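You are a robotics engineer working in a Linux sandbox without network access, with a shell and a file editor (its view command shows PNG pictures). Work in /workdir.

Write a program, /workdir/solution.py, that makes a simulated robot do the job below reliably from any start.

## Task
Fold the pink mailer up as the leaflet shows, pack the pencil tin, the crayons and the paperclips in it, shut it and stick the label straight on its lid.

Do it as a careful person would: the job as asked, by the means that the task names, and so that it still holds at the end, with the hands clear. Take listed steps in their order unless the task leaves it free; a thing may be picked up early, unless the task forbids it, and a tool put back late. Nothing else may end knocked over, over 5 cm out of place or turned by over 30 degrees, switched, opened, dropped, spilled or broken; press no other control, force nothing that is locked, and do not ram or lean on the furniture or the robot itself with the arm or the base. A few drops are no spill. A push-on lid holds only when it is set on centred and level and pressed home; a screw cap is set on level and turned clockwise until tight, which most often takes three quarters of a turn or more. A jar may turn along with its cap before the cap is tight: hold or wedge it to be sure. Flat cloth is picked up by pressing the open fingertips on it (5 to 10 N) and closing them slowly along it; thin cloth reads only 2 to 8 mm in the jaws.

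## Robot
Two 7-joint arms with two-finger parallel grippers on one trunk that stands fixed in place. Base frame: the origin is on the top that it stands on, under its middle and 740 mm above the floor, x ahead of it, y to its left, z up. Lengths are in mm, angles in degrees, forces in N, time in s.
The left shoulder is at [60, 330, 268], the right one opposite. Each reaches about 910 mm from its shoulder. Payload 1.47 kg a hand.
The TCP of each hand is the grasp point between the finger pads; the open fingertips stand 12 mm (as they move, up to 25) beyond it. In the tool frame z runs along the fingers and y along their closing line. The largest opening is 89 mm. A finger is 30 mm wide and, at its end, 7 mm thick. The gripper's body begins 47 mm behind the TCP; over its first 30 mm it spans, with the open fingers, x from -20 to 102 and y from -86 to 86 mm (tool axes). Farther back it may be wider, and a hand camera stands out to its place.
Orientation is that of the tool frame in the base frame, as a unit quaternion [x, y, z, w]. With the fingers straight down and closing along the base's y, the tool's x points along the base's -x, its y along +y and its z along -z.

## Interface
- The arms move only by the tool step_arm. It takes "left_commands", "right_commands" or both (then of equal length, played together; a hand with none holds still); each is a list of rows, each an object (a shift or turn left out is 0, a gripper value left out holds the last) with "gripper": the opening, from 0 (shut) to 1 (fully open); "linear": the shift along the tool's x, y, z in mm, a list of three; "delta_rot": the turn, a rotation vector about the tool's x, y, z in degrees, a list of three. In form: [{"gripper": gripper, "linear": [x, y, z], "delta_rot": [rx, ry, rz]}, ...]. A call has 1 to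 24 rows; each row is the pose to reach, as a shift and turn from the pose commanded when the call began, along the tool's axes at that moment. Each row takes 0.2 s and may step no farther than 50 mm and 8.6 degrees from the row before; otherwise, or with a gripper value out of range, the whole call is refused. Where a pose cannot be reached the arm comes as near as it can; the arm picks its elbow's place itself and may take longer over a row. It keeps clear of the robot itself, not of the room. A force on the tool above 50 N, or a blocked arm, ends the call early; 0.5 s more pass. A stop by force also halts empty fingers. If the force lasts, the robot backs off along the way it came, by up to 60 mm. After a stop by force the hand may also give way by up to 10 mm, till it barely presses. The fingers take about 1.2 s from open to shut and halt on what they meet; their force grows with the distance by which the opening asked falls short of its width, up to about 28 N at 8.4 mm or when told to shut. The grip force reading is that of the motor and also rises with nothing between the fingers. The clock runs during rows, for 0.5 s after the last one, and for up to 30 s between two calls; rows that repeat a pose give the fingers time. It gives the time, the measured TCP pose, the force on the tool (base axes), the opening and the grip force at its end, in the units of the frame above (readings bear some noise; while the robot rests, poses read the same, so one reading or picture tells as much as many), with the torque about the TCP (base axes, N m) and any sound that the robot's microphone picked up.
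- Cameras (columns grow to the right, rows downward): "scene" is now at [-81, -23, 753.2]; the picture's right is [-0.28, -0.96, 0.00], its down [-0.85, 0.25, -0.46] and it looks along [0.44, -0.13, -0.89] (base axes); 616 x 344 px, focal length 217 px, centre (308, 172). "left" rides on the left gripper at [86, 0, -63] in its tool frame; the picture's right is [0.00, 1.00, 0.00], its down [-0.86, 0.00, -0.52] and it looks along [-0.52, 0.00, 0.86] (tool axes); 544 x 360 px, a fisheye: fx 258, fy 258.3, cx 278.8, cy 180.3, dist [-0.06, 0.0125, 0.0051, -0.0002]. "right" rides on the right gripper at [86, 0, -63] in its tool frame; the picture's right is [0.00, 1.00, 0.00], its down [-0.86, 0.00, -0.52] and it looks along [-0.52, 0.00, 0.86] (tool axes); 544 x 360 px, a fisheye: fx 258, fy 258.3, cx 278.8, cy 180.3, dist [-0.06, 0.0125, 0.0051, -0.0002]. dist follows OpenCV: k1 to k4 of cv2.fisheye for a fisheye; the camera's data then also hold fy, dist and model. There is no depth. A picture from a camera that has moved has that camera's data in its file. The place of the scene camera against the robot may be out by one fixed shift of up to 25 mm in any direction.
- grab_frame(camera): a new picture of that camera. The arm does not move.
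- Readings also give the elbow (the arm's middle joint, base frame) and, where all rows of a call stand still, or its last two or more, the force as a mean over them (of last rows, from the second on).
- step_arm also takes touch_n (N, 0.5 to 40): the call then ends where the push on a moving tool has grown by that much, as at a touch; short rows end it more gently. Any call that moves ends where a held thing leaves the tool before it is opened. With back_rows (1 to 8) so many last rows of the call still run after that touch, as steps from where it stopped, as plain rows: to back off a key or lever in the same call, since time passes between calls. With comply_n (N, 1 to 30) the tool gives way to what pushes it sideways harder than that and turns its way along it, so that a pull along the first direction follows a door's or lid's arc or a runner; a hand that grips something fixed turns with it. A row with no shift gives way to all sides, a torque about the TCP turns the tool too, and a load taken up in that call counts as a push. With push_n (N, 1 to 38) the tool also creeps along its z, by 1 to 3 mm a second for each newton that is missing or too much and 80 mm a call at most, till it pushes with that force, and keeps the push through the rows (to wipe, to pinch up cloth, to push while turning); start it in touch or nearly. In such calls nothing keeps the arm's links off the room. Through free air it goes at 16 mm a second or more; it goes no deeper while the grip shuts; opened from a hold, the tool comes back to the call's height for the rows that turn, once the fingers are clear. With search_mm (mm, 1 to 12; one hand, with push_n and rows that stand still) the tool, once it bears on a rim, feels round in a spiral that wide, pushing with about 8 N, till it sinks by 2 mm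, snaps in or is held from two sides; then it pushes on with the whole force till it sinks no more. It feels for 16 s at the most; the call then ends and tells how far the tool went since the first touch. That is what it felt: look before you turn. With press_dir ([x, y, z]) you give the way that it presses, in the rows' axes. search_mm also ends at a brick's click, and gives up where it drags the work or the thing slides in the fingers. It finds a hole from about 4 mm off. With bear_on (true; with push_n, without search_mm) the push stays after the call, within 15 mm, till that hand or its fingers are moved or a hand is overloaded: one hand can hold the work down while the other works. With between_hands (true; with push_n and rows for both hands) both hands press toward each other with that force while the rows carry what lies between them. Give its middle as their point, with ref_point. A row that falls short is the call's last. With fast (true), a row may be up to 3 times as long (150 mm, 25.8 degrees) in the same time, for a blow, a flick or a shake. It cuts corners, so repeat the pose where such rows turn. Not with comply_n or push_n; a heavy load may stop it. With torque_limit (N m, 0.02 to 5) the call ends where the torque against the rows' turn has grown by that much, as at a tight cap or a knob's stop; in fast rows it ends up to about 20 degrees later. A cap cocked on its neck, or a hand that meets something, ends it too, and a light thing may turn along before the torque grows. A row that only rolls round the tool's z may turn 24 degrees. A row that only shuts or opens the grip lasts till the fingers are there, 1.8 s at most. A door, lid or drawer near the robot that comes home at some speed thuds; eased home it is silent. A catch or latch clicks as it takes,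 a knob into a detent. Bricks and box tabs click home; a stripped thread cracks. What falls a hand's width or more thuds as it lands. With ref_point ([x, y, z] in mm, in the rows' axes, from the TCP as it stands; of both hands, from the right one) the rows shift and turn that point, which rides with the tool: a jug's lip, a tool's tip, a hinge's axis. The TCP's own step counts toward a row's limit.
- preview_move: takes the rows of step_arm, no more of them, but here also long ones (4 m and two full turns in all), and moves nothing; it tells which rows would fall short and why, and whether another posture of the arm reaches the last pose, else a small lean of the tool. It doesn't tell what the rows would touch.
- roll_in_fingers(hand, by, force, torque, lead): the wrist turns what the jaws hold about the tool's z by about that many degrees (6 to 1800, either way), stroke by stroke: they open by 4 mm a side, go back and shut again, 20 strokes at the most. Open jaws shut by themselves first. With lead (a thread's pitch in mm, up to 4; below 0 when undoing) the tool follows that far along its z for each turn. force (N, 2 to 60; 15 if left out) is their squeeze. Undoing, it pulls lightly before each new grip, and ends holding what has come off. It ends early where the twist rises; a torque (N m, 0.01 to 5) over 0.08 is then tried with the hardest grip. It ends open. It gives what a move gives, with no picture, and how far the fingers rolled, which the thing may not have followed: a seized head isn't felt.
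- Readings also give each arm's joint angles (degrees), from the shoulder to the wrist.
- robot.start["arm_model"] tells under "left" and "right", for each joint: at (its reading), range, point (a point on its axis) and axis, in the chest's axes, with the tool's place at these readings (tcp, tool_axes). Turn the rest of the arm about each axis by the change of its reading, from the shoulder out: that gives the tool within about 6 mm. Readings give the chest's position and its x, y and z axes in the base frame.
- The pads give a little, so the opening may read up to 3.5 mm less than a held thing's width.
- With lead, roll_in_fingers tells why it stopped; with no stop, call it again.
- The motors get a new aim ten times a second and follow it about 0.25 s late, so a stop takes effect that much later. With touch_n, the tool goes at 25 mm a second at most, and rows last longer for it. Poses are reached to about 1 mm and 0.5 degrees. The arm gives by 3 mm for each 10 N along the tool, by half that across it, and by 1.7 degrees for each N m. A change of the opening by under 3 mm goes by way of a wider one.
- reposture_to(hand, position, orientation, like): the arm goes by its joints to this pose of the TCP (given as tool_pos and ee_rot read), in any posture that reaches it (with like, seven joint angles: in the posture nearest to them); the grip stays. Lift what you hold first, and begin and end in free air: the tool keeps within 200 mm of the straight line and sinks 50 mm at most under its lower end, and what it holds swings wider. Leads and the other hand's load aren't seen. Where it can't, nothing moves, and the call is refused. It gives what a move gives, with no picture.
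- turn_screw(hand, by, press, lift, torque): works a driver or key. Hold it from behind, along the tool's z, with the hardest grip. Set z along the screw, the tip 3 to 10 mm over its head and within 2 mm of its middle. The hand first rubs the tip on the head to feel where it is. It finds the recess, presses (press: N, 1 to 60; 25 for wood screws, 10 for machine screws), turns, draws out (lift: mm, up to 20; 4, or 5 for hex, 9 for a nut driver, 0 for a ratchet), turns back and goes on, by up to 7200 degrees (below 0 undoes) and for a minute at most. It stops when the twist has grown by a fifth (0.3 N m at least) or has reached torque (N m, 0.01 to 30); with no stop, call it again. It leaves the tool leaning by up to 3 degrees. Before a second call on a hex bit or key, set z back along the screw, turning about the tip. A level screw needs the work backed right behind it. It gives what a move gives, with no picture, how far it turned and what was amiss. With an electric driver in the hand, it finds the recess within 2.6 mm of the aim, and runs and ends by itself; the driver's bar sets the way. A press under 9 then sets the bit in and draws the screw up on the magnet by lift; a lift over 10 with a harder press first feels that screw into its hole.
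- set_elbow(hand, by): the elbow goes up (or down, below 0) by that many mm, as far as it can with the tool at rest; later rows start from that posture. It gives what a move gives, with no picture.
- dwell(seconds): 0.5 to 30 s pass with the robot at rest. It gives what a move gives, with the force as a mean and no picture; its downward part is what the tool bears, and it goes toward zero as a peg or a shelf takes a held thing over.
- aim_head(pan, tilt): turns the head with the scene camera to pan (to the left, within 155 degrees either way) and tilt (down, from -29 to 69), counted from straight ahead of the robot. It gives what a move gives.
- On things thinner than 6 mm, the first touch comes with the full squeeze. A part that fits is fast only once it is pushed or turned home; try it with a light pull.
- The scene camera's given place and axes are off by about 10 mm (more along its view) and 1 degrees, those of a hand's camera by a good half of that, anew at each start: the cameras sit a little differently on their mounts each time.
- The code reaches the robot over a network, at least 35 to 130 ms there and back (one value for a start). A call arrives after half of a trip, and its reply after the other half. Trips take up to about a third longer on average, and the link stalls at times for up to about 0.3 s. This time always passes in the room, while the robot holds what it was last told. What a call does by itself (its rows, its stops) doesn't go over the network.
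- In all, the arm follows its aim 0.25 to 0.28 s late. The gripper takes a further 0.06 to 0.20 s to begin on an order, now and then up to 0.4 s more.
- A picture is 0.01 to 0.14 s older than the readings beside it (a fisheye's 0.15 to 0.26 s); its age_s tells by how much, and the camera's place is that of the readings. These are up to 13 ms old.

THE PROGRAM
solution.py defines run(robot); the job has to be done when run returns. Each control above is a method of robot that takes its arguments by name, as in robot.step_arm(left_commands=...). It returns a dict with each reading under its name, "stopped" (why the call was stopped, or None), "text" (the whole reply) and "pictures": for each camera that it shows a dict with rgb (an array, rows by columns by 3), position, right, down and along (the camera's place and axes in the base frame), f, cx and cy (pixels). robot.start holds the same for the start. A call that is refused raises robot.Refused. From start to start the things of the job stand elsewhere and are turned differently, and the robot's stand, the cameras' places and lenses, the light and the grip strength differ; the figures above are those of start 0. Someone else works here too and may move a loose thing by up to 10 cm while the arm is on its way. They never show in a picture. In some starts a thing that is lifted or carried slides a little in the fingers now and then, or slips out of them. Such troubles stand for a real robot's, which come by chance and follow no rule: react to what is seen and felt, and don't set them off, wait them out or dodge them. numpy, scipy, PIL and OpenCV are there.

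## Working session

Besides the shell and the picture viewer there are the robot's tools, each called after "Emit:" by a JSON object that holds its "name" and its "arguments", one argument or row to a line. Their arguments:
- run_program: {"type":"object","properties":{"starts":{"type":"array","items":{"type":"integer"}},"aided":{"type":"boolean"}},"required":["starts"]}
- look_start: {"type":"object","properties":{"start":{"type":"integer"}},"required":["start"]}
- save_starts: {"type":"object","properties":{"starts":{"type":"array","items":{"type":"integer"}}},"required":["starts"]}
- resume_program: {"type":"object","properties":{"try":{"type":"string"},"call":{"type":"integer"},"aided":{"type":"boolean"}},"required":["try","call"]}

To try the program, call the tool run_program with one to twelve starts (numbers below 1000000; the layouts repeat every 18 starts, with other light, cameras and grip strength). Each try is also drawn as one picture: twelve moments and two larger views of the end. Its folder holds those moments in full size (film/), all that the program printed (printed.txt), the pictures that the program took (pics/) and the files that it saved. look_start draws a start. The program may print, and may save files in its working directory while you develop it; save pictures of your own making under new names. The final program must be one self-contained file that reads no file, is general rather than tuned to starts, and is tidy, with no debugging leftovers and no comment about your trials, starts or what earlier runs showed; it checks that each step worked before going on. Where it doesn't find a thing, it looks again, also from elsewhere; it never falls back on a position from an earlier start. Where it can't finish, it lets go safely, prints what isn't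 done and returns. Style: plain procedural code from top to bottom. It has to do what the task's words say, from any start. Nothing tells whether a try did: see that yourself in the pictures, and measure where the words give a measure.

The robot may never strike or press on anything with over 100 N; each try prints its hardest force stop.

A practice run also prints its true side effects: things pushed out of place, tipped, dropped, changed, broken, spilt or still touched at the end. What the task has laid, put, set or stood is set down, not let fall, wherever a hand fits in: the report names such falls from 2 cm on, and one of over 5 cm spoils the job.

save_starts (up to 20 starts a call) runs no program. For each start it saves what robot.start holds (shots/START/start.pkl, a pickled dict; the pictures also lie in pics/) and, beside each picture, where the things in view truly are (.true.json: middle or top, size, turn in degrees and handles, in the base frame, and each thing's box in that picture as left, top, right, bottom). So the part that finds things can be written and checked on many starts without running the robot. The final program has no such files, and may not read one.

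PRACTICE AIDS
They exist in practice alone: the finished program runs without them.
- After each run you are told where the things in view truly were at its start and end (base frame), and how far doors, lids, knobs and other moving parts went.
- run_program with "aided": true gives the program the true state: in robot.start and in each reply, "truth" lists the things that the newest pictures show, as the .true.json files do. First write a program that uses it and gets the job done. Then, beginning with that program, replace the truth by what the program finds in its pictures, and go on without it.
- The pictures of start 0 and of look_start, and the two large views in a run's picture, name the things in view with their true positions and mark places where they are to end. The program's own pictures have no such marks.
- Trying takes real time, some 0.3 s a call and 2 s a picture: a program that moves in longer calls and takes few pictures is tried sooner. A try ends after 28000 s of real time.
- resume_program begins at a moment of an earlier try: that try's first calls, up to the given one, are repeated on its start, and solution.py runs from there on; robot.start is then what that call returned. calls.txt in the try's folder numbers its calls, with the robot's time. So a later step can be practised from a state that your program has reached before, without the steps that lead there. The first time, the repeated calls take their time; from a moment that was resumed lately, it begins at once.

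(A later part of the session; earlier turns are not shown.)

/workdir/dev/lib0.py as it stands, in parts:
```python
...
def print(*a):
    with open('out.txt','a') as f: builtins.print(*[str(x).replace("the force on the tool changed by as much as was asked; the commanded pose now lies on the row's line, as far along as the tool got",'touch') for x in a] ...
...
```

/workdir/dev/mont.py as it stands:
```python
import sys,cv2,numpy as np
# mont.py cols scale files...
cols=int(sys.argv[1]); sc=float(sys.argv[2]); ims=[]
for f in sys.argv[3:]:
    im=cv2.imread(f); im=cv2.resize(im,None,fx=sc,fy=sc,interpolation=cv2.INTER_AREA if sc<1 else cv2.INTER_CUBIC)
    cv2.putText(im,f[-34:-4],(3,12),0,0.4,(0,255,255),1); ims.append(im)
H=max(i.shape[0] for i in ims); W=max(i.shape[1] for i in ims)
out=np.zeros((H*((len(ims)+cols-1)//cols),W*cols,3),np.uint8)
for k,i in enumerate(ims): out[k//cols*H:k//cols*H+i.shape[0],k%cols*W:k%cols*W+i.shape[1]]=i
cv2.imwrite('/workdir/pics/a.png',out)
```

```bash
cd /workdir && cat dev/job.py && cat dev/dbg.py && cat dev/x2.py && cat dev/x3.py
```

```text
# ---------------------------------------------------------------- folding

FRONT, BACK = np.array([0, -64, 1.5]), np.array([0, 64, 1.5])


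def mailer_blocks():
    return [(st.mailer @ frame, half, 0) for frame, half in st.bulk]


def on_mailer(*path):
    return [(st.mailer @ target, opening) for target, opening in path]


def above(waypoint, height):
    return pose(height * UP) @ waypoint[0], waypoint[1]


def leaning(toward, angle, camera):
    """Axes of a hand that points down, with its wrist leaning toward one side."""
    return spin(np.cross(UP, unit(toward)) * angle) @ tool_axes(-UP, camera)


def hand_on(side):
    """The hand that works at the mailer's +u end (side 1) or its -u end (side -1)."""
    return 'left' if side * st.mailer[1, 0] > 0 else 'right'


def fingertips(hand):
    return carry(tool_pose(hand), (0, 0, tip_reach(width(hand))))


def pushing(point, normal, axes):
    """The shut hand with its fingertips against a point of a panel that faces along normal."""
    x, y, z = normal @ axes
    clearance = 15 * abs(x) + max(half * abs(y) + back * z for half, back in ((7, 0), (13, 15), (13, 27)))
    return tips_at(point + normal * clearance, axes)


def hold_down(hand, spot, axes, newtons, z=3):
    """Press on the mailer with shut fingers, and keep pressing."""
    down, = on_mailer(pushing(np.array([*spot, z]), UP, axes))
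    travel(hand, [above(down, 130), down])
    move(hand, [above(down, 3)])
    shift(hand, (0, 0, 0), rest=7, push_n=newtons, bear_on=True, comply_n=2, press_dir=(-axes[2]).tolist())


def let_up(hand, height=130):
    shift(hand, 25 * UP, step=12)
    settle(hand)
    shift(hand, (height - 25) * UP)


def at_edge(hinge, edge, angle, axes, opening=OPEN, depth=0.0, bite=0.0):
    """The open hand with the inside of one finger behind the free edge of a long wall that stands at an angle.

    The finger reaches past the edge by depth and aims into it by bite.
    """
    out = unit(hinge * V)
    point = carry(turn_about(hinge, np.cross(out, UP) * angle), [*edge, 0.7] - bite * out)
    return on_mailer(tips_at(point + depth * axes[:, 2], axes, opening, out))[0]


def prise_front_wall(hand, side):
    """Lift the flat front wall by one fingertip that pushes on its edge, far enough for its crease to take a set."""
    def at(angle, bite):
        return at_edge(FRONT, (side * 30, -139), angle, leaning(-V, 3, side * U), bite=bite)

    travel(hand, [above(at(0, -8), 110), at(0, -8), at(90, 0), above(at(180, 0), 180)])
    move(hand, [above(at(0, -8), 4)], rest=1)
    sag = (st.aim[hand] - tool_pose(hand))[2, 3]
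    move(hand, [above(at(0, -8), sag)])
    bite, push = -1, 0
    while push < 9.5:
        bite += np.clip((11 - push) / 1.2, 1, 5)
        if bite > 20:
            raise Failed('no edge')
        move(hand, [above(at(0, bite), sag)], step=4, rest=4)
        push = -force(hand) @ st.mailer[:3, 1]; D(f'bite {bite:.1f}')
    move(hand, [above(at(angle, bite), sag) for angle in np.linspace(0, 47, 8)], rest=6); D('prised')
    move(hand, [at(40, bite), at(33, bite), at(26, bite), at(23, -14)])


def on_front_wall(u, opening, lean):
    """The hand with the upright front wall between its fingers, leaning toward the nearer end."""
    end = np.sign(u) * U
    return st.mailer @ tips_at((u, -64, 46), leaning(end, lean, end), 3)[0], opening


def catch_front_wall(hand, side):
    def at(angle, lean, opening, depth, bite):
        return at_edge(FRONT, (side * 30, -139), angle, leaning(-V, lean, side * U), opening, depth, bite)

    move(hand, [at(22, 15, 70, 0, -14), at(20, 25, 60, 19, -14), at(20, 25, 60, 19, 0)]
         + [at(angle, min(25, 90 - angle), min(60, 115 - angle), 18 + angle / 8, 0) for angle in range(30, 91, 10)]
         + [on_front_wall(side * 30, 0, 0)], rest=5)


def floor_lifted(side, angle):
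    return st.mailer @ pose(128 * np.array([0, 1 - cos(angle), sin(angle)])) @ np.linalg.inv(st.mailer) @ on_front_wall(side * 30, 0, 0)[0], 0


def front_wall_turned(side, angle, opening=0):
    return st.mailer @ turn_about(FRONT, U * (90 - angle)) @ np.linalg.inv(st.mailer) @ on_front_wall(side * 30, 0, 0)[0], opening


def behind_lid(side, angle):
    over = np.interp(angle, (80, 105), (0, 1))
    axes = (spin(-U * np.interp(angle, (60, 90), (5, 0)))
            @ leaning(side * U, np.interp(angle, (25, 80), (5, 28)), side * U + 0.36 * over * V))
    depth = np.interp(angle, (25, 85), (35, 25))
    return at_edge(BACK, (side * (126 - 22 * over), 251), angle, axes, OPEN, depth * (1 - over), depth * over)


def raise_back_wall(hand, side):
    path = [behind_lid(side, angle) for angle in np.linspace(24, 138, 14)]
    clear = pose(st.mailer[:3, 1] * 16) @ path[0][0], OPEN
    travel(hand, [above(clear, 90), clear, *path[::3]])
    move(hand, [clear]); D('behind')
    move(hand, path[1:], rest=10); D('held')
    move(hand, path[:4:-1] + [offset(path[5], (side * 70, 0, 30))]); D('rest')


def on_back(side, angle, radius):
    along, normal = np.array([0, cos(angle), sin(angle)]), np.array([0, sin(angle), -cos(angle)])
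    point = BACK + side * np.interp(radius, (66, 246), (25, 65)) * U + radius * along + 1.5 * normal
    return on_mailer(pushing(point, normal, leaning(V, np.interp(angle, (60, 125), (0, 8)), side * U)))[0]


def crease_back_wall(hand, side, over):
    path = [on_back(side, angle, 246) for angle in np.linspace(56, 135, 10)]
    down = [on_back(side, 134, 110)] + [on_back(side, angle, 66) for angle in np.linspace(130, over, 6)]
    travel(hand, [above(path[0], 100), *path[::3], down[-1]])
    slow(hand, path, 'lid', 5); slow(hand, down, 'crease', 1, step=20); wait(4); D('held'); snap('scene', 'crease')
    move(hand, down[::-1] + path[:1:-1] + [above(path[2], 70)], rest=2); D('rest')


def prop_lid(hand, side, first):
    path = [on_back(side, angle, 246) for angle in np.linspace(first, 93, 4)]
    travel(hand, [above(path[0], 80), *path[::3]])
    move(hand, path, rest=2); D('propped')


def leave_lid(hand, side):
    move(hand, [on_back(side, 80, 246), above(on_back(side, 80, 246), 70)])


def behind_ear(side, end, angle):
    along, normal = np.array([side * cos(angle), -end * sin(angle), 0]), np.array([side * sin(angle), end * cos(angle), 0])
    turn, lean, height, radius = 0, 25, 34, 48
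    if end > 0:
        turn, lean, height, radius = (np.interp(angle, (15, 75), ends) for ends in ((0, 48), (48, 35), (24, 28), (51, 48)))
    point = [side * 104.5, end * 72, height] + radius * along + 1.5 * normal
    return on_mailer(pushing(point, normal, spin(-side * turn * UP) @ leaning(side * U, lean, -V)))[0]


def offset(waypoint, by):
    return pose(st.mailer[:3, :3] @ by) @ waypoint[0], waypoint[1]


def fold_ears(hand, side):
    back, front = ([behind_ear(side, end, angle) for angle in np.linspace(first, 153, 12)] for end, first in ((1, -35), (-1, 0)))
    ways = ([offset(back[0], (side * out, 15, up)) for out, up in ((45, 110), (45, 10), (0, 0))],
            [offset(front[0], (0, -20, up)) for up in (75, 0)])
    travel(hand, ways[0] + back[::4] + front[::4])
    for way, path in zip(ways, (back, front)):
        move(hand, way); D('ear')
        slow(hand, path, 'ear', 6); wait(3); D('held')
        move(hand, path[:5:-1] + [offset(path[6], (side * 15, 0, 80))], rest=2); D('rest')
    snap(hand, f'ears{side}'); D('seen')


def take_front_wall(hand, side, lean=4):
    closing = [(pose(st.mailer[:3, 1] * -opening / 7) @ on_front_wall(side * 45, 0, lean)[0], opening) for opening in (70, 55, 40, 25, 10, 0)]
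    travel(hand, [above(closing[0], 100), closing[0]])
    move(hand, closing, rest=5); D('pinch')
    if not 1.5 < width(hand) < 5: raise Failed('pinch')


def leave_front_wall(hand):
    grip(hand, 40)
    shift(hand, 110 * UP)


def on_edge(flap, angle, lean, opening=OPEN, depth=0.0, bite=0.0):
    """The open hand with the inside of one finger behind a flap's free edge, reaching past it by depth and aiming into it by bite."""
    axes = leaning(-V, lean, flap.camera * U)
    point = carry(turn_about(1.5 * UP, -U * angle), (0, bite - flap.length, 0.7))
    return st.mailer @ flap.frame @ tips_at(point + depth * axes[:, 2], axes, opening, -V)[0], opening


def on_flap(flap, rise=0.0, opening=0.0):
    """The hand with an upright flap between its fingers, while the panel that the flap hangs on has risen by an angle."""
    point = 46 * UP + flap.base * np.array([0, 1 - cos(rise), sin(rise)])
    return st.mailer @ flap.frame @ tips_at(point, tool_axes(-UP, flap.camera * U), 3)[0], opening


def tip_height(hand):
    half = width(hand) / 2 + 7
    corners = [(x, y, tip_reach(min(width(hand), OPEN))) for x in (-15, 15) for y in (-half, half)]
    return carry(tool_pose(hand), corners)[:, 2].min()


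def feel_edge(hand, flap, newtons):
    """Skim the table with one fingertip till it pushes on a flap's edge; give the bite and the height aimed at."""
    lift = 3.0
    for bite, height in ((-18, 2.0), (-13, 1.2), (-8, 0.8), (-3, -0.4)):
        move(hand, [above(on_edge(flap, 0, 4, bite=bite), lift)], rest=1)
        lift += height - tip_height(hand)
    push = 0
    while push < newtons - 1.5 and bite < 22 and force(hand)[2] < 15:
        bite += np.clip((newtons - push) / 1.3, 1, 6) + 2 * (bite < 0)
        move(hand, [above(on_edge(flap, 0, 4, bite=bite), lift)], step=4, rest=3)
        push = -force(hand) @ (st.mailer @ flap.frame)[:3, 1] - 0.4 * max(force(hand)[2], 0); D(f'bite {bite:.1f} z{tip_height(hand):.1f}')
    return bite, lift + max(force(hand)[2], 0) / 3


def prise(hand, flap, newtons):
    """Lift a flat flap by one fingertip that pushes on its edge, far enough for its crease to take a set."""
    outside = on_edge(flap, 0, 4, bite=-24)
    travel(hand, [above(outside, 110), on_edge(flap, 0, 4), on_edge(flap, 20, 25), on_flap(flap), on_flap(flap, 80)])
    for attempt in range(4):
        move(hand, [above(outside, 50), above(outside, 5)])
        bite, lift = feel_edge(hand, flap, newtons)
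        arc = [above(on_edge(flap, angle, 4, bite=bite + newtons * angle / 250), lift) for angle in np.linspace(0, 47, 9)]
        move(hand, arc, rest=8); D('prised')
        if -force(hand) @ (st.mailer @ flap.frame)[:3, 1] > 1.3:
            move(hand, [on_edge(flap, angle, 4, bite=bite) for angle in (40, 33, 26)] + [on_edge(flap, 23, 4, bite=-14)])
            return
    raise Failed('a flap could not be lifted')


def sweep_side(hand, side):
    def at(radius, angle, lean=25, opening=60):
        point = np.array([side * (108 + radius * cos(angle)), 0, 1.5 + radius * sin(angle)])
        return on_mailer(tips_at(point, leaning(side * U, lean, -V), opening, side * U))[0]

    arc = [at(np.interp(angle, (3, 56), (146, 113)), angle) for angle in np.linspace(3, 108, 12)]
    move(hand, [at(172, 9, 15, 70), at(162, 3)]); D('under')
    slow(hand, arc, 'sweep', 3); wait(3)
    move(hand, arc[:5:-1] + [offset(arc[6], (side * 15, 0, 70))]); snap(hand, f'side{side}'); D('left')


def raise_side(hand, side, v=0):
    flap = SimpleNamespace(frame=flat_pose(side * 183, v, side * 90), length=82 + 3 * (v != 0), base=75, camera=-side)
    prise(hand, flap, 5.5)
    sweep_side(hand, side)


def fork(side, u, z, lean, opening):
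    return on_mailer(tips_at((side * u, -12, z), spin(U * min(lean, 6)) @ leaning(side * U, lean, -V), opening, side * U))[0]


def roll_side(hand, side):
    way = [fork(side, 280, 130, 25, 64), fork(side, 275, 60, 45, 64)]
    travel(hand, way + [fork(side, 110, 58, 45, 64), fork(side, 110, 14, 0, 11)])
    move(hand, way)
    clicks = st.clicks
    slow(hand, [fork(side, 110, *row) for row in ((58, 45, 64), (54, 15, 62), (48, 5, 60), (36, 0, 56), (29, 0, 50), (23, 0, 42),
                                                  (18, 0, 32), (14, 0, 24), (13, 0, 18), (13, 0, 12))], 'roll', 2, step=12)
    if st.clicks == clicks:
        grip(hand, 0); D('squeezed')
    if st.clicks == clicks:
        move(hand, [fork(side, 110, z, 0, 12) for z in (13, 13, 13, 11, 9)], rest=2); D('palm')
    for newtons in (15, 25, 36):
        if st.clicks == clicks:
            shift(hand, (0, 0, 0), rest=10, push_n=newtons); D(f'press z{tool_pose(hand)[2,3]:.1f}')
    if st.clicks == clicks:
        shift(hand, (0, 0, 0), 0, rest=10, push_n=36); D(f'hard z{tool_pose(hand)[2,3]:.1f}')
    if st.clicks == clicks:
        raise Failed('no click')
    move(hand, [fork(side, 114, z, 0, 19) for z in (10, 12, 16, 30)], rest=2); D('up')
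    grip(hand, 0)


def lid_frames(lid, tuck):
    """Frames on the lid's crease and on the tuck flap's: z runs along the panel, and y out of its outer face."""
    first = pose((0, 64, 76.5), spin(U * lid))
    return first, first @ pose(125 * UP, spin(U * tuck))


def crease_tuck_flap(hand, side):
    def at(lid, tuck, opening, back=0):
        axes = leaning(side * U, 55, side * U)
        return st.mailer @ lid_frames(lid, tuck)[1] @ tips_at((side * 62, 0, 42) - back * axes[:, 2], axes, 3)[0], opening

    fold = [at(-angle / 14, angle, 0) for angle in np.linspace(0, 130, 14)]
    travel(hand, [at(0, 0, 70, 100), *fold[::4], fold[-1]])
    move(hand, [at(0, 0, 70)]); grip(hand, 0); D('tuck pinched')
    slow(hand, fold, 'tuck', 5); wait(3)
    move(hand, fold[:8:-1] + [at(0, 76, 0)]); grip(hand, 25); move(hand, [at(0, 76, 25, 100)]); D('tuck left')


def behind_wing(side, angle):
    along, normal = np.array([side * cos(angle), -sin(angle), 0]), np.array([side * sin(angle), cos(angle), 0])
    axes = spin(-side * np.interp(angle, (20, 150), (0, 58)) * UP) @ leaning(side * U, 72, -side * U)
    point = [side * 97, 64 - 10 * cos(angle), 146] + 48 * along + 1.5 * normal
    return on_mailer(pushing(point, normal, axes))[0]


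def fold_wing(hand, side):
    path = [behind_wing(side, angle) for angle in np.linspace(0, 170, 14)]
    way = [offset(path[0], (side * out, 40, up)) for out, up in ((60, 60), (0, 0))]
    travel(hand, way + path[1::4])
    move(hand, way); slow(hand, path, 'wing', 5); wait(4); D('held')
    move(hand, path[:5:-1] + [offset(path[6], (side * 50, 0, 40))]); snap(hand, f'wing{side}'); D('rest')


def over_lid(side, lid, radius, lean, opening):
    """The hand astride the tuck flap's crease, with its rear fingertip on the lid."""
    point = carry(lid_frames(lid, 0)[0], (side * 20, 1.5, radius))
    return on_mailer(tips_at(point, leaning(-V, lean, side * U), opening, V))[0]


def tucking(side, lid, tuck, lean):
    """The same, with its front fingertip on the tuck flap."""
    first, second = lid_frames(lid, tuck)
    _, depth, radius = carry(np.linalg.inv(first) @ second, (0, 1.5, 45))
    opening = (1.5 - depth) / cos(lid - lean)
    return over_lid(side, lid, radius - opening * sin(lid - lean), lean, opening)


def shut_lid(hand, side):
    first = over_lid(side, 0, 108, -33, 60)
    way = [offset(first, (0, 35, up)) for up in (80, 0)] + [first]
    path = [tucking(side, *row) for row in ((3, 85, -27), (6, 98, -18), (10, 108, -10), (20, 113, -2), (30, 113, 4), (40, 113, 10), (50, 113, 15), (56, 113, 18), (62, 113, 20), (67, 110, 20))]
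    home = [over_lid(side, *row) for row in ((72, 64, 16, 80), (80, 68, 10, 84), (88, 70, 0, 84), (89, 72, -10, 80), (89, 85, -10, 40), (89, 105, -10, 0))]
    travel(hand, way + path[::3] + home[::2])
    move(hand, way); D('astride')
    slow(hand, path, 'shut', 1, step=15); snap(hand, 'tucked')
    slow(hand, home, 'home', 1, step=15)
    shift(hand, (0, 0, 0), rest=10, push_n=10); D('pressed')
    let_up(hand); wait(3); snap(hand, 'shut'); snap('scene', 'shut2'); D('shut')

# ================================================================ DEV ONLY
import pickle, builtins, time as _time, traceback
LOG=[]; TR={}; SHOWN={}
def P(*a):
    with open('out.txt','a') as f: builtins.print(*a,file=f)
class Spy:
    def __init__(s,r):
        s.r=r; s.start=dict(r.start); s.Refused=r.Refused; s.n=0; s.t=r.start.get('time',0)
        s.start.setdefault('arm_model',MODEL); s.seen(s.start)
    def seen(s,r):
        s.t=r.get('time',s.t)
        for t in r.get('truth',[]): TR[t['name'].replace('pink mailer ','')]=dict(t,t=s.t)
    def __getattr__(s,name):
        def f(**kw):
            try: r=getattr(s.r,name)(**kw)
            except s.r.Refused as e:
                s.n+=1; P(f'  #{s.n} REFUSED',name,str(e)[:150],np.round(kw.get('position',0)),np.round(kw.get('like',0))); raise
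            s.n+=1; s.seen(r)
            LOG.append((s.n,name,kw,{k:v for k,v in r.items() if k not in('pictures','text')}))
            ex={k:v for k,v in r.items() if not k.startswith(('left_','right_','chest','head','left joints','right joints','stopped','stops so')) and k not in('text','time','truth','pictures','taken')}
            if ex: P(f'  #{s.n} EXTRA',str(ex)[:250])
            if r.get('stopped') and 'as was asked' not in r['stopped']: P(f'  #{s.n} STOP',r['stopped'][:130])
            if name=='reposture_to':
                d=np.array(r[kw['hand']+'_joint angles'])-kw['like']
                if abs(d).max()>15: P(f'  #{s.n} posture',kw['hand'],np.round(kw['like']),'got',r[kw['hand']+'_joint angles'])
            return r
        return f
def snap(c,name):
    r=st.robot.grab_frame(camera=c); p=r['pictures'][c]
    pickle.dump((p,{k:v for k,v in st.reading.items() if k not in('pictures','text')},dict(TR)),open(name+'.pkl','wb')); cv2.imwrite(name+'.png',p['rgb'][:,:,::-1])
    return p
def dev_init(robot):
    robot=Spy(robot)
    st.robot=robot; st.model=robot.start['arm_model']; st.reading=robot.start
    if 'left_tool_pos' not in robot.start: st.reading=robot.dwell(seconds=0.5)
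    st.chest=np.array(st.reading['chest position']); st.furniture=[]; st.clicks=0
    st.aim={h:tool_pose(h) for h in HANDS}; st.opening={h:(OPEN if width(h)>87 else width(h)) for h in HANDS}
def run(robot):
    t0=_time.time(); dev_init(robot)
    try: main()
    except Exception: P(traceback.format_exc()[-900:])
    P('end',st.reading['time'],'real',round(_time.time()-t0),'cpu',round(_time.process_time()))
    pickle.dump(LOG,open('log.pkl','wb'))
MODEL= {'left': {'at': [41.91, 4.95, 7.93, 95.48, -0.69, 79.62, -130.06], 'range': [[-175.0, 175.0], [-116.0, 118.0], [-175.0, 175.0], [-3.0, 181.0], [-175.0, 175.0], [-95.0, 178.0], [-175.0, 175.0]], 'point': [[60.0, 330.0, 0.0], [60.0, 330.0, 0.0], [78.8, 313.1, 291.9], [112.5, 273.1, 287.5], [339.1, 5.2, 302.0], [339.1, 5.2, 302.0], [388.0, -53.0, 205.0]], 'axis': [[0.0, 0.0, -1.0], [0.668, 0.7442, 0.0], [-0.0642, 0.0576, -0.9963], [0.7639, 0.6452, -0.0119], [-0.6331, 0.7528, 0.1802], [0.7654, 0.6436, 0.0], [0.0, 0.0, 1.0]], 'slides': [False, False, False, False, False, False, False], 'tcp': [388.0, -53.0, 55.2], 'tool_axes': [[-1.0, 0.0, 0.0], [0.0, 1.0, 0.0], [0.0, 0.0, -1.0]]}, 'right': {'at': [-89.46, -14.88, 0.58, 124.01, 0.15, 70.87, 91.05], 'range': [[-175.0, 175.0], [-116.0, 118.0], [-175.0, 175.0], [-3.0, 181.0], [-175.0, 175.0], [-95.0, 178.0], [-175.0, 175.0]], 'point': [[60.0, -330.0, 0.0], [60.0, -330.0, 0.0], [59.3, -254.8, 283.2], [60.3, -305.5, 296.7], [66.9, -654.4, 257.6], [66.9, -654.4, 257.6], [68.3, -730.4, 160.6]], 'axis': [[0.0, 0.0, 1.0], [1.0, 0.0095, 0.0], [-0.0024, 0.2567, 0.9665], [0.9998, 0.0193, -0.0026], [0.0173, -0.9446, -0.3278], [0.9998, 0.0184, 0.0], [0.0, 0.0, -1.0]], 'slides': [False, False, False, False, False, False, False], 'tcp': [68.3, -730.4, 10.8], 'tool_axes': [[-1.0, 0.0, 0.0],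 [0.0, 1.0, 0.0], [0.0, 0.0, -1.0]]}}
FLAT={'pink mailer':(0,0),'front wall':(0,-64),'back wall':(0,64),'right outer wall':(108,0),'left outer wall':(-108,0)}
def true_frame():
    now=st.robot.t; A=[];B=[];w=0
    for n,uv in FLAT.items():
        if n in TR and TR[n]['t']==now:
            A.append(complex(*uv)); B.append(complex(*TR[n].get('pivot',TR[n]['centre'])[:2]))
            if 'axis' in TR[n]: w+=4000*complex(*TR[n]['axis'][:2])/(complex(*uv)/abs(complex(*uv))*-1j)
    if not A: return None
    A=np.array(A);B=np.array(B); w+=np.sum((B-B.mean())*np.conj(A-A.mean()))
    if TR['pink mailer']['t']==now: w+=3000*np.exp(1j*np.radians(TR['pink mailer']['yaw']))
    w/=abs(w); c=B.mean()-w*A.mean()
    return flat_pose(c.real,c.imag,np.degrees(np.angle(w)))
SH={'front wall':'F','back wall':'B','lid':'L','tuck flap':'T'}
for _s in('left','right'):
    for _n,_k in (('front ear','fe'),('back ear','be'),('outer wall','o'),('wall top','t'),('inner wall','i'),('lid wing','w')): SH[_s+' '+_n]=('+' if _s=='right' else '-')+_k
def D(tag):
    now=st.robot.t; T=true_frame(); B=getattr(st,'mailer',np.eye(4)); s=''
    if T is not None: E=np.linalg.inv(B)@T; s=f"d({E[0,3]:.1f},{E[1,3]:.1f},{heading(E[:,0]):.1f})"
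    m=TR.get('pink mailer')
    if m and m['t']==now and (m['tilt'] or m['centre'][2]>2): s+=f" z{m['centre'][2]:.0f} tilt{m['tilt']}"
    for n in ('lid','left back ear','right back ear'):
        if 'back wall' in TR and TR['back wall']['t']!=now and n in TR and TR[n]['t']==now:
            q=carry(np.linalg.inv(B if T is None else T),TR[n]['pivot']); TR['back wall'].update(t=now+1e-9,now=heading((q[1]-64,q[2]-1.5))); break
    ch=[n for n in SH if n in TR and abs(TR[n]['now']-SHOWN.get(n,0))>1.5]
    a=' '.join(f"{SH[n]}{TR[n]['now']:.0f}" for n in ch); SHOWN.update({n:TR[n]['now'] for n in ch})
    f=' '.join(h[0].upper()+str((B[:3,:3].T@force(h)).round(1).tolist()).replace(' ','')+f'w{width(h):.0f}' for h in HANDS)
    P(f"#{st.robot.n} {now:.0f}s {tag} {s} {a} {f}")
    if m and m['centre'][2]<-10: raise Failed('fell')
def slow(hand,path,tag,every=1,**kw):
    for i in range(0,len(path),every):
        r=move(hand,path[i:i+every],rest=2,**kw); D(f'{tag}{i}')
    return r
def locate():
    st.robot.grab_frame(camera='scene'); st.mailer=true_frame()
def wait(t): note(st.robot.dwell(seconds=t))
def bulk(back):
    st.bulk=[(pose((0,0,40)),(165,75,40)),(turn_about(BACK,U*back)@pose((0,198,0)),(162,134,10))]
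def main():
    st.bulk=[]
    for h in sorted(HANDS,key=lambda h:-abs(tool_pose(h)[1,3])): park(h)
    note(st.robot.aim_head(pan=0,tilt=65)); locate()
    s=1 if st.mailer[1,3]*st.mailer[1,0]>0 else -1
    near,far=hand_on(s),hand_on(-s)
    ax=leaning(-s*U,28,-s*U)
    hold_down(far,(s*15,48),ax,25); D('hold')
    prise_front_wall(near,s); catch_front_wall(near,s); D('pinch')
    let_up(far,26); move(far,on_mailer(pushing(np.array([s*15,100,25]),UP,ax),pushing(np.array([s*15,100,6]),UP,ax)))
    shift(far,(0,0,0),rest=7,push_n=22,bear_on=True,comply_n=2,press_dir=(-ax[2]).tolist()); D('hop')
    slow(near,[floor_lifted(s,a) for a in np.linspace(7,72,10)],'lift',5); wait(3); D('lifted')
    move(near,[floor_lifted(s,a) for a in (60,50,40,34)]); D('lowered')
    let_up(far); shift(far,st.mailer[:3,0]*-s*60)
    st.mailer=flat_pose(360,-125,90)
    move(near,[floor_lifted(s,34)],step=15); D('slid')
    move(near,[floor_lifted(s,a) for a in (25,15,7,0)],rest=2); D('down')
    path=[front_wall_turned(s,a) for a in np.linspace(90,139,8)]
    move(near,path); wait(4); D('over')
    move(near,path[::-1]+[front_wall_turned(s,82)],rest=2); D('back')
    bulk(30); hold_down(far,(-s*70,20),leaning(-s*U,20,-s*U),10)
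    leave_front_wall(near); D('left'); locate()
    hold_down(near,(s*176,-15),leaning(s*U,30,-V),30); D('hold2'); let_up(far)
    raise_back_wall(far,-s); bulk(65)
    crease_back_wall(far,-s,{-67:156,-3:162,0:168}[int(st.robot.start['left_tool_pos'][1])]); bulk(88)
    fold_ears(far,-s)
    hold_down(far,(-s*170,0),leaning(-s*U,20,-V),30); D('hold3'); let_up(near)
    fold_ears(near,s)
    raise_side(near,s); st.bulk.append((pose((s*150,0,70)),(40,66,70)))
    hold_down(near,(s*55,-2),spin(U*5)@leaning(s*U,10,-V),25); let_up(far); D('floor')
    raise_side(far,-s); st.bulk.append((pose((-s*150,0,70)),(40,66,70)))
    right_back_wall(far,-s)
    let_up(near,150); take_front_wall(near,s)
    roll_side(far,-s)
    squeeze(far,-s)
    grip(far,30); shift(far,60*UP); snap(far,'end'); D('end')
def main():
    st.mailer=flat_pose(364,-129,89.2); s=-1; near,far='right','left'; bulk(75); st.opening['right']=0
    let_up(near,150)
    hold_down(far,(-s*170,0),leaning(-s*U,20,-V),30); D('hold3')
    raise_side(near,s); st.bulk.append((pose((s*150,0,70)),(40,66,70)))
    take_front_wall(near,s)
    let_up(far)
    raise_side(far,-s,-34); st.bulk.append((pose((-s*150,0,70)),(40,66,70)))
    prop_lid(far,-s,64); wait(8); leave_lid(far,-s)
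    roll_side(far,-s); bulk(90)
    leave_front_wall(near); D('left')
    roll_side(near,s)
    grip(near,30); let_up(near); snap(near,'end'); D('end')
    take_front_wall(near,s,20)
    grip(far,30); let_up(far); snap(far,'end2'); D('end')
    fold_wing(far,-s); crease_tuck_flap(far,-s)
    leave_front_wall(near); park(near); take_front_wall(far,-s,20)
    fold_wing(near,s); park(near); leave_front_wall(far)
    shut_lid(far,-s)
```

```bash
cd /workdir; cat b o; ls runs | tail -20; python3 -c "
import json
t=json.load(open('shots/0/pics/000_scene.true.json')) if __import__('os').path.exists('shots/0/pics/000_scene.true.json') else None
print(t if t is None else [x for x in (t if isinstance(t,list) else t.get('things',t)) if 'label' in str(x)])"; ls shots/0 shots/0/pics
```

```text
#!/bin/bash
cd /workdir; f=""; for x in "$@"; do f="$f dev/$x.py"; done; cat $f > solution.py; python dev/lint.py; date +%H:%M:%S
#!/bin/bash
# ./o [from-line] [start] [width]: out.txt of the last run without stale angles
date +%H:%M; cd /workdir; n=$(ls runs | sort -V | tail -1 | cut -d_ -f1)
for d in runs/${n}_start${2:-*}; do echo $d; tail -n ${1:-+1} $d/out.txt | sed -E 's/ [-+A-Z][a-z]*-?[0-9]+\?//g; s/(-?[0-9]+)\.[0-9]([],])/\1\2/g' | cut -c1-${3:-190}; done
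033_start0
034_start0
035_start0
037_start18
037_start36
037_start54
038_start18
038_start36
038_start54
039_start18
040_start18
041_start18
042_start18
043_start18
044_start18
045_start0
046_start0
047_start0
047_start18
047_start36
[{'name': 'label', 'centre': [266.0, 286.0, 75.0], 'size': [100.0, 100.0, 0.0], 'yaw': 62.0, 'tilt': 0, 'foot_top_z': [74.0, 76.0], 'box': [171, 181, 213, 215]}]
shots/0:
pics
start.pkl

shots/0/pics:
000_left.json
000_left.png
000_left.true.json
000_right.json
000_right.png
000_right.true.json
000_scene.json
000_scene.png
000_scene.true.json
```

View /workdir/start0/pics/000_scene.png

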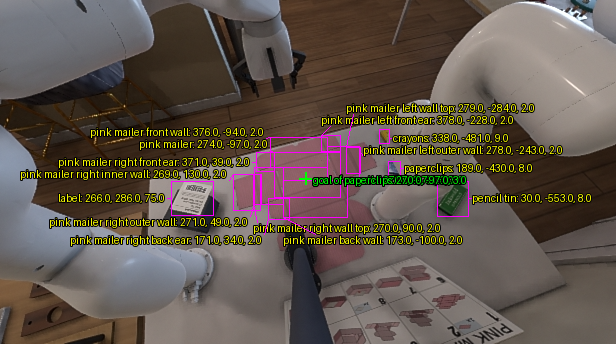

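```bash
cd /workdir && ls runs/047_start*/ runs/045_start0 runs/046_start0 | head -90; for s in 0 18 36; do cat runs/047_start$s/out.txt | cut -c1-170; done
```

```text
runs/045_start0:
a0.pkl
a0.png
a1.pkl
a1.png
a2.pkl
a2.png
a3.pkl
a3.png
a4.pkl
a4.png
a5.pkl
a5.png
a6.pkl
a6.png
a7.pkl
a7.png
b1.pkl
b1.png
b7.pkl
b7.png
c0.pkl
c0.png
c1.pkl
c1.png
c2.pkl
c2.png
c3.pkl
c3.png
c4.pkl
c4.png
c5.pkl
c5.png
c6.pkl
c6.png
c7.pkl
c7.png
calls.txt
film
film.png
log.pkl
out.txt
pics
printed.txt
solution.py

runs/046_start0:
a0.pkl
a0.png
a1.pkl
a1.png
a2.pkl
a2.png
a3.pkl
a3.png
a6.pkl
a6.png
a7.pkl
a7.png
b7.pkl
b7.png
c0.pkl
c0.png
c1.pkl
c1.png
c2.pkl
c2.png
c3.pkl
c3.png
c4.pkl
c4.png
c5.pkl
c5.png
c6.pkl
c6.png
c7.pkl
c7.png
calls.txt
film
film.png
log.pkl
out.txt
pics
printed.txt
solution.py

runs/047_start0/:
a1.pkl
a1.png
a3.pkl
#11 at ([0.0, -0.0, 75.0], 62.0, 0, [74.0, 76.0], [100.0, 100.0, 0.0], True) F [-0.2  0.4 -0.3] w 24.2
#12 gripped ([0.0, -0.0, 76.0], 62.0, 0, [74.0, 78.0], [100.0, 100.0, 0.0], True) F [-0.   0.   0.2] w 0.4
#13 a0 ([0.0, -0.0, 76.0], 62.0, 0, [74.0, 78.0], [100.0, 100.0, 0.0], True) F [-1.1  1.8 -0.1] w 0.4
#14 a1 ([0.0, -0.0, 76.0], 62.0, 0, [74.0, 78.0], [100.0, 100.0, 0.0], True) F [-1.9  2.   0. ] w 0.4
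#16 a2 ([0.0, -0.0, 76.0], 62.0, 0, [74.0, 78.0], [100.0, 100.0, 0.0], True) F [-1.9  7.2 -0.1] w 0.4
#17 a3 ([0.0, -0.0, 76.0], 62.0, 0, [74.0, 78.0], [100.0, 100.0, 0.0], True) F [-2.  10.4  0. ] w 0.4
#19 a4 ([-0.0, -1.0, 76.0], 62.0, 0, [74.0, 78.0], [100.0, 100.0, 0.0], True) F [-1.4 13.7  0. ] w 0.4
end 31.6 real 38 cpu 1
  #8 REFUSED reposture_to it found no way there; nothing moved [176. 269. 227.] [ 55.  29.  49. 101. 102. -43.  -5.]
  #10 REFUSED reposture_to it found no way there; nothing moved [176. 269. 227.] [ 55.  29.  49. 101. 102. -43.  -5.]
  #14 REFUSED reposture_to it found no way there; nothing moved [176. 269. 227.] [ 55.  29.  49. 101. 102. -43.  -5.]
  #17 REFUSED reposture_to it found no way there; nothing moved [176. 269. 227.] [ 55.  29.  49. 101. 102. -43.  -5.]
  #20 REFUSED reposture_to it found no way there; nothing moved [176. 269. 227.] [ 55.  29.  49. 101. 102. -43.  -5.]
  #22 REFUSED reposture_to it found no way there; nothing moved [176. 269. 227.] [ 55.  29.  49. 101. 102. -43.  -5.]
Traceback (most recent call last):
  File "solution.py", line 722, in run
    try: main()
         ~~~~^^
  File "solution.py", line 787, in main
    if var==1: hold_down('right',(-40,72),leaning(-U,45,-V),30,75)
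               ~~~~~~~~~^^^^^^^^^^^^^^^^^^^^^^^^^^^^^^^^^^^^^^^^^^
  File "solution.py", line 391, in hold_down
    travel(hand, [above(down, 130), down])
    ~~~~~~^^^^^^^^^^^^^^^^^^^^^^^^^^^^^^^^
  File "solution.py", line 341, in travel
    raise Failed(f'the {hand} arm found no way to its work')
<run_path>.Failed: the right arm found no way to its work

end 32.7 real 34 cpu 1
#11 at ([0.0, -0.0, 75.0], 62.0, 0, [74.0, 76.0], [100.0, 100.0, 0.0], True) F [-0.2  0.2 -0.3] w 24.0
#12 a0 ([0.0, -0.0, 75.0], 62.0, 0, [74.0, 76.0], [100.0, 100.0, 0.0], True) F [ 0.   0.3 -0.1] w 24.0
#13 a1 ([0.0, -0.0, 77.0], 62.0, 0, [74.0, 80.0], [100.0, 100.0, 0.0], True) F [ 0.  -0.3  0.1] w 24.0
#15 a2 ([0.0, -0.0, 79.0], 62.0, 0, [74.0, 84.0], [100.0, 100.0, 0.0], True) F [0.4 0.2 0.3] w 24.0
#16 a3 ([0.0, -0.0, 81.0], 62.0, 0, [74.0, 89.0], [100.0, 100.0, 0.0], True) F [ 0.3 -0.2 -0. ] w 24.0
#18 a4 ([0.0, -0.0, 83.0], 62.0, 0, [74.0, 92.0], [100.0, 100.0, 0.0], True) F [-0.2 -0.1 -0.3] w 24.0
#19 a5 ([0.0, -0.0, 85.0], 62.0, 0, [74.0, 96.0], [100.0, 100.0, 0.0], True) F [0.  0.  0.1] w 24.0
#21 a6 ([0.0, -0.0, 87.0], 62.0, 0, [74.0, 99.0], [100.0, 100.0, 0.0], True) F [-0.   0.1  0.1] w 24.0
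#22 a7 ([0.0, -0.0, 88.0], 62.0, 0, [74.0, 102.0], [100.0, 100.0, 0.0], True) F [-0.2 -0.1 -0. ] w 24.0
end 37.2 real 46 cpu 1
```

```bash
cd /workdir && python dev/mont.py 2 1.3 runs/047_start36/a1.png runs/047_start36/a7.png runs/045_start0/a0.png runs/046_start0/c2.png; cat runs/046_start0/out.txt | cut -c1-150; cat runs/046_start0/printed.txt | head; sed -n '/^def main/,$p' runs/046_start0/solution.py
```

```text
#11 at ([0.0, -0.0, 75.0], 62.0, 0, [74.0, 76.0], [100.0, 100.0, 0.0], True) F [ 0.1  0.1 -0.3] w 24.0
#12 gripped ([0.0, -0.0, 79.0], 62.0, 0, [74.0, 84.0], [100.0, 100.0, 0.0], True) F [0.2 0.3 3.3] w 0.1
#13 turn40 ([0.0, -0.0, 85.0], 62.0, 0, [74.0, 95.0], [100.0, 100.0, 0.0], True) F [-0.4  3.1 13.9] w 1.2
#14 turn65 ([0.0, -0.0, 88.0], 62.0, 0, [74.0, 102.0], [100.0, 100.0, 0.0], True) F [-1.3  4.9 17.8] w 3.1
#15 turn90 ([0.0, -0.0, 91.0], 62.0, 0, [74.0, 107.0], [100.0, 100.0, 0.0], True) F [-2.7 10.7 21.7] w 4.7
#17 peel3 ([0.0, -0.0, 91.0], 62.0, 0, [74.0, 108.0], [100.0, 100.0, 0.0], True) F [-1.  11.  16.6] w 3.8
#19 peel6 ([0.0, -0.0, 92.0], 62.0, 0, [74.0, 109.0], [100.0, 100.0, 0.0], True) F [-1.8 12.1 12. ] w 1.8
#20 peel10 ([0.0, -0.0, 92.0], 62.0, 0, [74.0, 109.0], [100.0, 100.0, 0.0], True) F [-1.   7.   2.2] w 0.5
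#22 peel18 ([-1.0, 4.0, 96.0], 62.0, 3, [77.0, 115.0], [100.0, 100.0, 0.0], True) F [ 3.6 -3.8 -8. ] w 0.5
#23 peel25 ([-1.0, 10.0, 101.0], 62.0, 7, [80.0, 122.0], [100.0, 100.0, 0.0], True) F [ 1.1 -4.6 -6.6] w 0.5
#25 peel35 ([-1.0, 20.0, 108.0], 62.0, 13, [83.0, 132.0], [100.0, 100.0, 0.0], True) F [-0.9 -3.6 -6.6] w 0.5
#26 peel50 ([-1.0, 36.0, 115.0], 61.0, 23, [85.0, 145.0], [100.0, 100.0, 0.0], True) F [  1.9   0.6 -12.1] w 0.5
#28 45 ([-0.0, 21.0, 140.0], 62.0, 50, [100.0, 180.0], [100.0, 100.0, 0.0], True) F [ -0.1  -0.3 -21.6] w 2.4
#31 level ([9.0, -36.0, 121.0], 53.0, 49, [82.0, 161.0], [100.0, 100.0, 0.0], True) F [ 7.6 -4.7  1.1] w 7.7
  #33 STOP stopped (left hand): the held thing left the tool; the commanded pose is now the measured one
#37 down85 ([5.0, -11.0, 78.0], -6.0, 0, [77.0, 79.0], [100.0, 100.0, 0.0], True) F [ 0.1 -0.1  0.5] w 0.0
#39 down65 ([5.0, -12.0, 79.0], -6.0, 1, [77.0, 80.0], [100.0, 100.0, 0.0], True) F [11.2  6.8 41.3] w 0.0
  #40 STOP stopped in row 2 (left hand): the force on the tool passed its limit at 61 N (the readings are from after the stop); the commanded
#41 down45 ([5.0, -12.0, 78.0], -6.0, 0, [77.0, 79.0], [100.0, 100.0, 0.0], True) F [ 1.3 -0.4  3.7] w 0.0
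  #42 STOP stopped in row 5 (left hand): the force on the tool passed its limit at 67 N (the readings are from after the stop); the commanded
#43 down25 ([4.0, -12.0, 78.0], -6.0, 0, [77.0, 79.0], [100.0, 100.0, 0.0], True) F [2.9 1.  4.2] w 0.0
  #44 STOP stopped in row 5 (left hand): the force on the tool passed its limit at 65 N (the readings are from after the stop); the commanded
#45 down12 ([4.0, -12.0, 78.0], -6.0, 0, [77.0, 79.0], [100.0, 100.0, 0.0], True) F [2.1 1.8 5.4] w 0.0
  #46 STOP stopped in row 2 (left hand): the force on the tool passed its limit at 59 N (the readings are from after the stop); the commanded
#47 open ([4.0, -12.0, 79.0], -7.0, 0, [77.0, 80.0], [100.0, 100.0, 0.0], True) F [3.  1.8 5.8] w 7.1
  #48 STOP stopped in row 9 (left hand): the force on the tool passed its limit at 55 N (the readings are from after the stop); the commanded
#49 out ([3.0, -13.0, 79.0], -7.0, 0, [77.0, 80.0], [100.0, 100.0, 0.0], True) F [1.2 2.3 5.3] w 27.6
  #50 STOP stopped in row 8 (left hand): the force on the tool passed its limit at 54 N (the readings are from after the stop); the commanded
#51 out2 ([2.0, -13.0, 78.0], -6.0, 0, [77.0, 80.0], [100.0, 100.0, 0.0], True) F [2.1 2.2 6.4] w 18.9
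#52 end ([2.0, -13.0, 78.0], -6.0, 0, [77.0, 79.0], [100.0, 100.0, 0.0], True) F [0.4 0.1 3.2] w 15.2
end 75.7 real 89 cpu 1
def main():
    st.bulk=[]
    for h in sorted(HANDS,key=lambda h:-abs(tool_pose(h)[1,3])): park(h)
    note(st.robot.aim_head(pan=15,tilt=65)); locate(); M=st.mailer
    t=TR['label']; st.mailer=F=flat_pose(*t['centre'][:2],t['yaw'])
    st.furniture=[(F@pose((0,33,37)),(60,59,37),0)]
    def at(v,z,pitch,opening): return on_mailer(tips_at((0,v,z),leaning(-V,90-pitch,U),opening))[0]
    travel('right',[view(carry(F,(0,-20,90)),carry(F,(-230,-20,200)))])
    def seg(v,z,pitch,opening,gap=9): return at(v-gap*cos(pitch),z+gap*sin(pitch),pitch,opening)
    travel('left',[at(-100,130,20,24),at(-32,75,20,24),at(-32,90,90,0),at(50,190,90,0)])
    move('left',[at(-75,75,15,24),seg(-25,75,15,24)],rest=2); lab('at')
    grip('left',0); lab('gripped')
    for i,p in enumerate((40,65,90)):
        move('left',[seg(-25,75,q,0) for q in np.linspace(p-20,p,5)],rest=3); lab(f'turn{p}')
    snap('right','a0')
    for i,d in enumerate((3,6,10,18,25,35,50,62,75,85)):
        move('left',[seg(-25+max(d-6,0),75+d,90,0)],step=4,rest=3)
        if i%2: snap('right',f'a{1+i//2}')
        lab(f'peel{d}')
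        if force('left')[2]<-10: break
    move('left',[at(50,200,90,0),at(0,170,45,0)],rest=4); snap('right','a6'); lab('45')
    move('left',[at(-60,150,0,0)],rest=6); snap('right','a7'); snap('left','b7'); lab('level')
    st.mailer=M@pose((60,-75,0))
    travel('right',[view(carry(st.mailer,(0,-10,10)),carry(st.mailer,(-230,-20,170)))])
    travel('left',[at(-32,140,35,0),at(-32,10,35,0)])
    for i,(z,p) in enumerate(((85,35),(65,35),(45,35),(25,35),(12,35))):
        move('left',[at(-32,z,p,0)],step=8,rest=3); snap('right',f'c{i}'); lab(f'down{z}')
    move('left',[at(-32,16,35,8)],rest=4); snap('right','c5'); lab('open')
    move('left',[at(-45,16,35,8)],step=3,rest=3); snap('right','c6'); lab('out')
    move('left',[at(-70,18,40,8)],step=4,rest=3); snap('right','c7'); lab('out2'); wait(2); lab('end')
```

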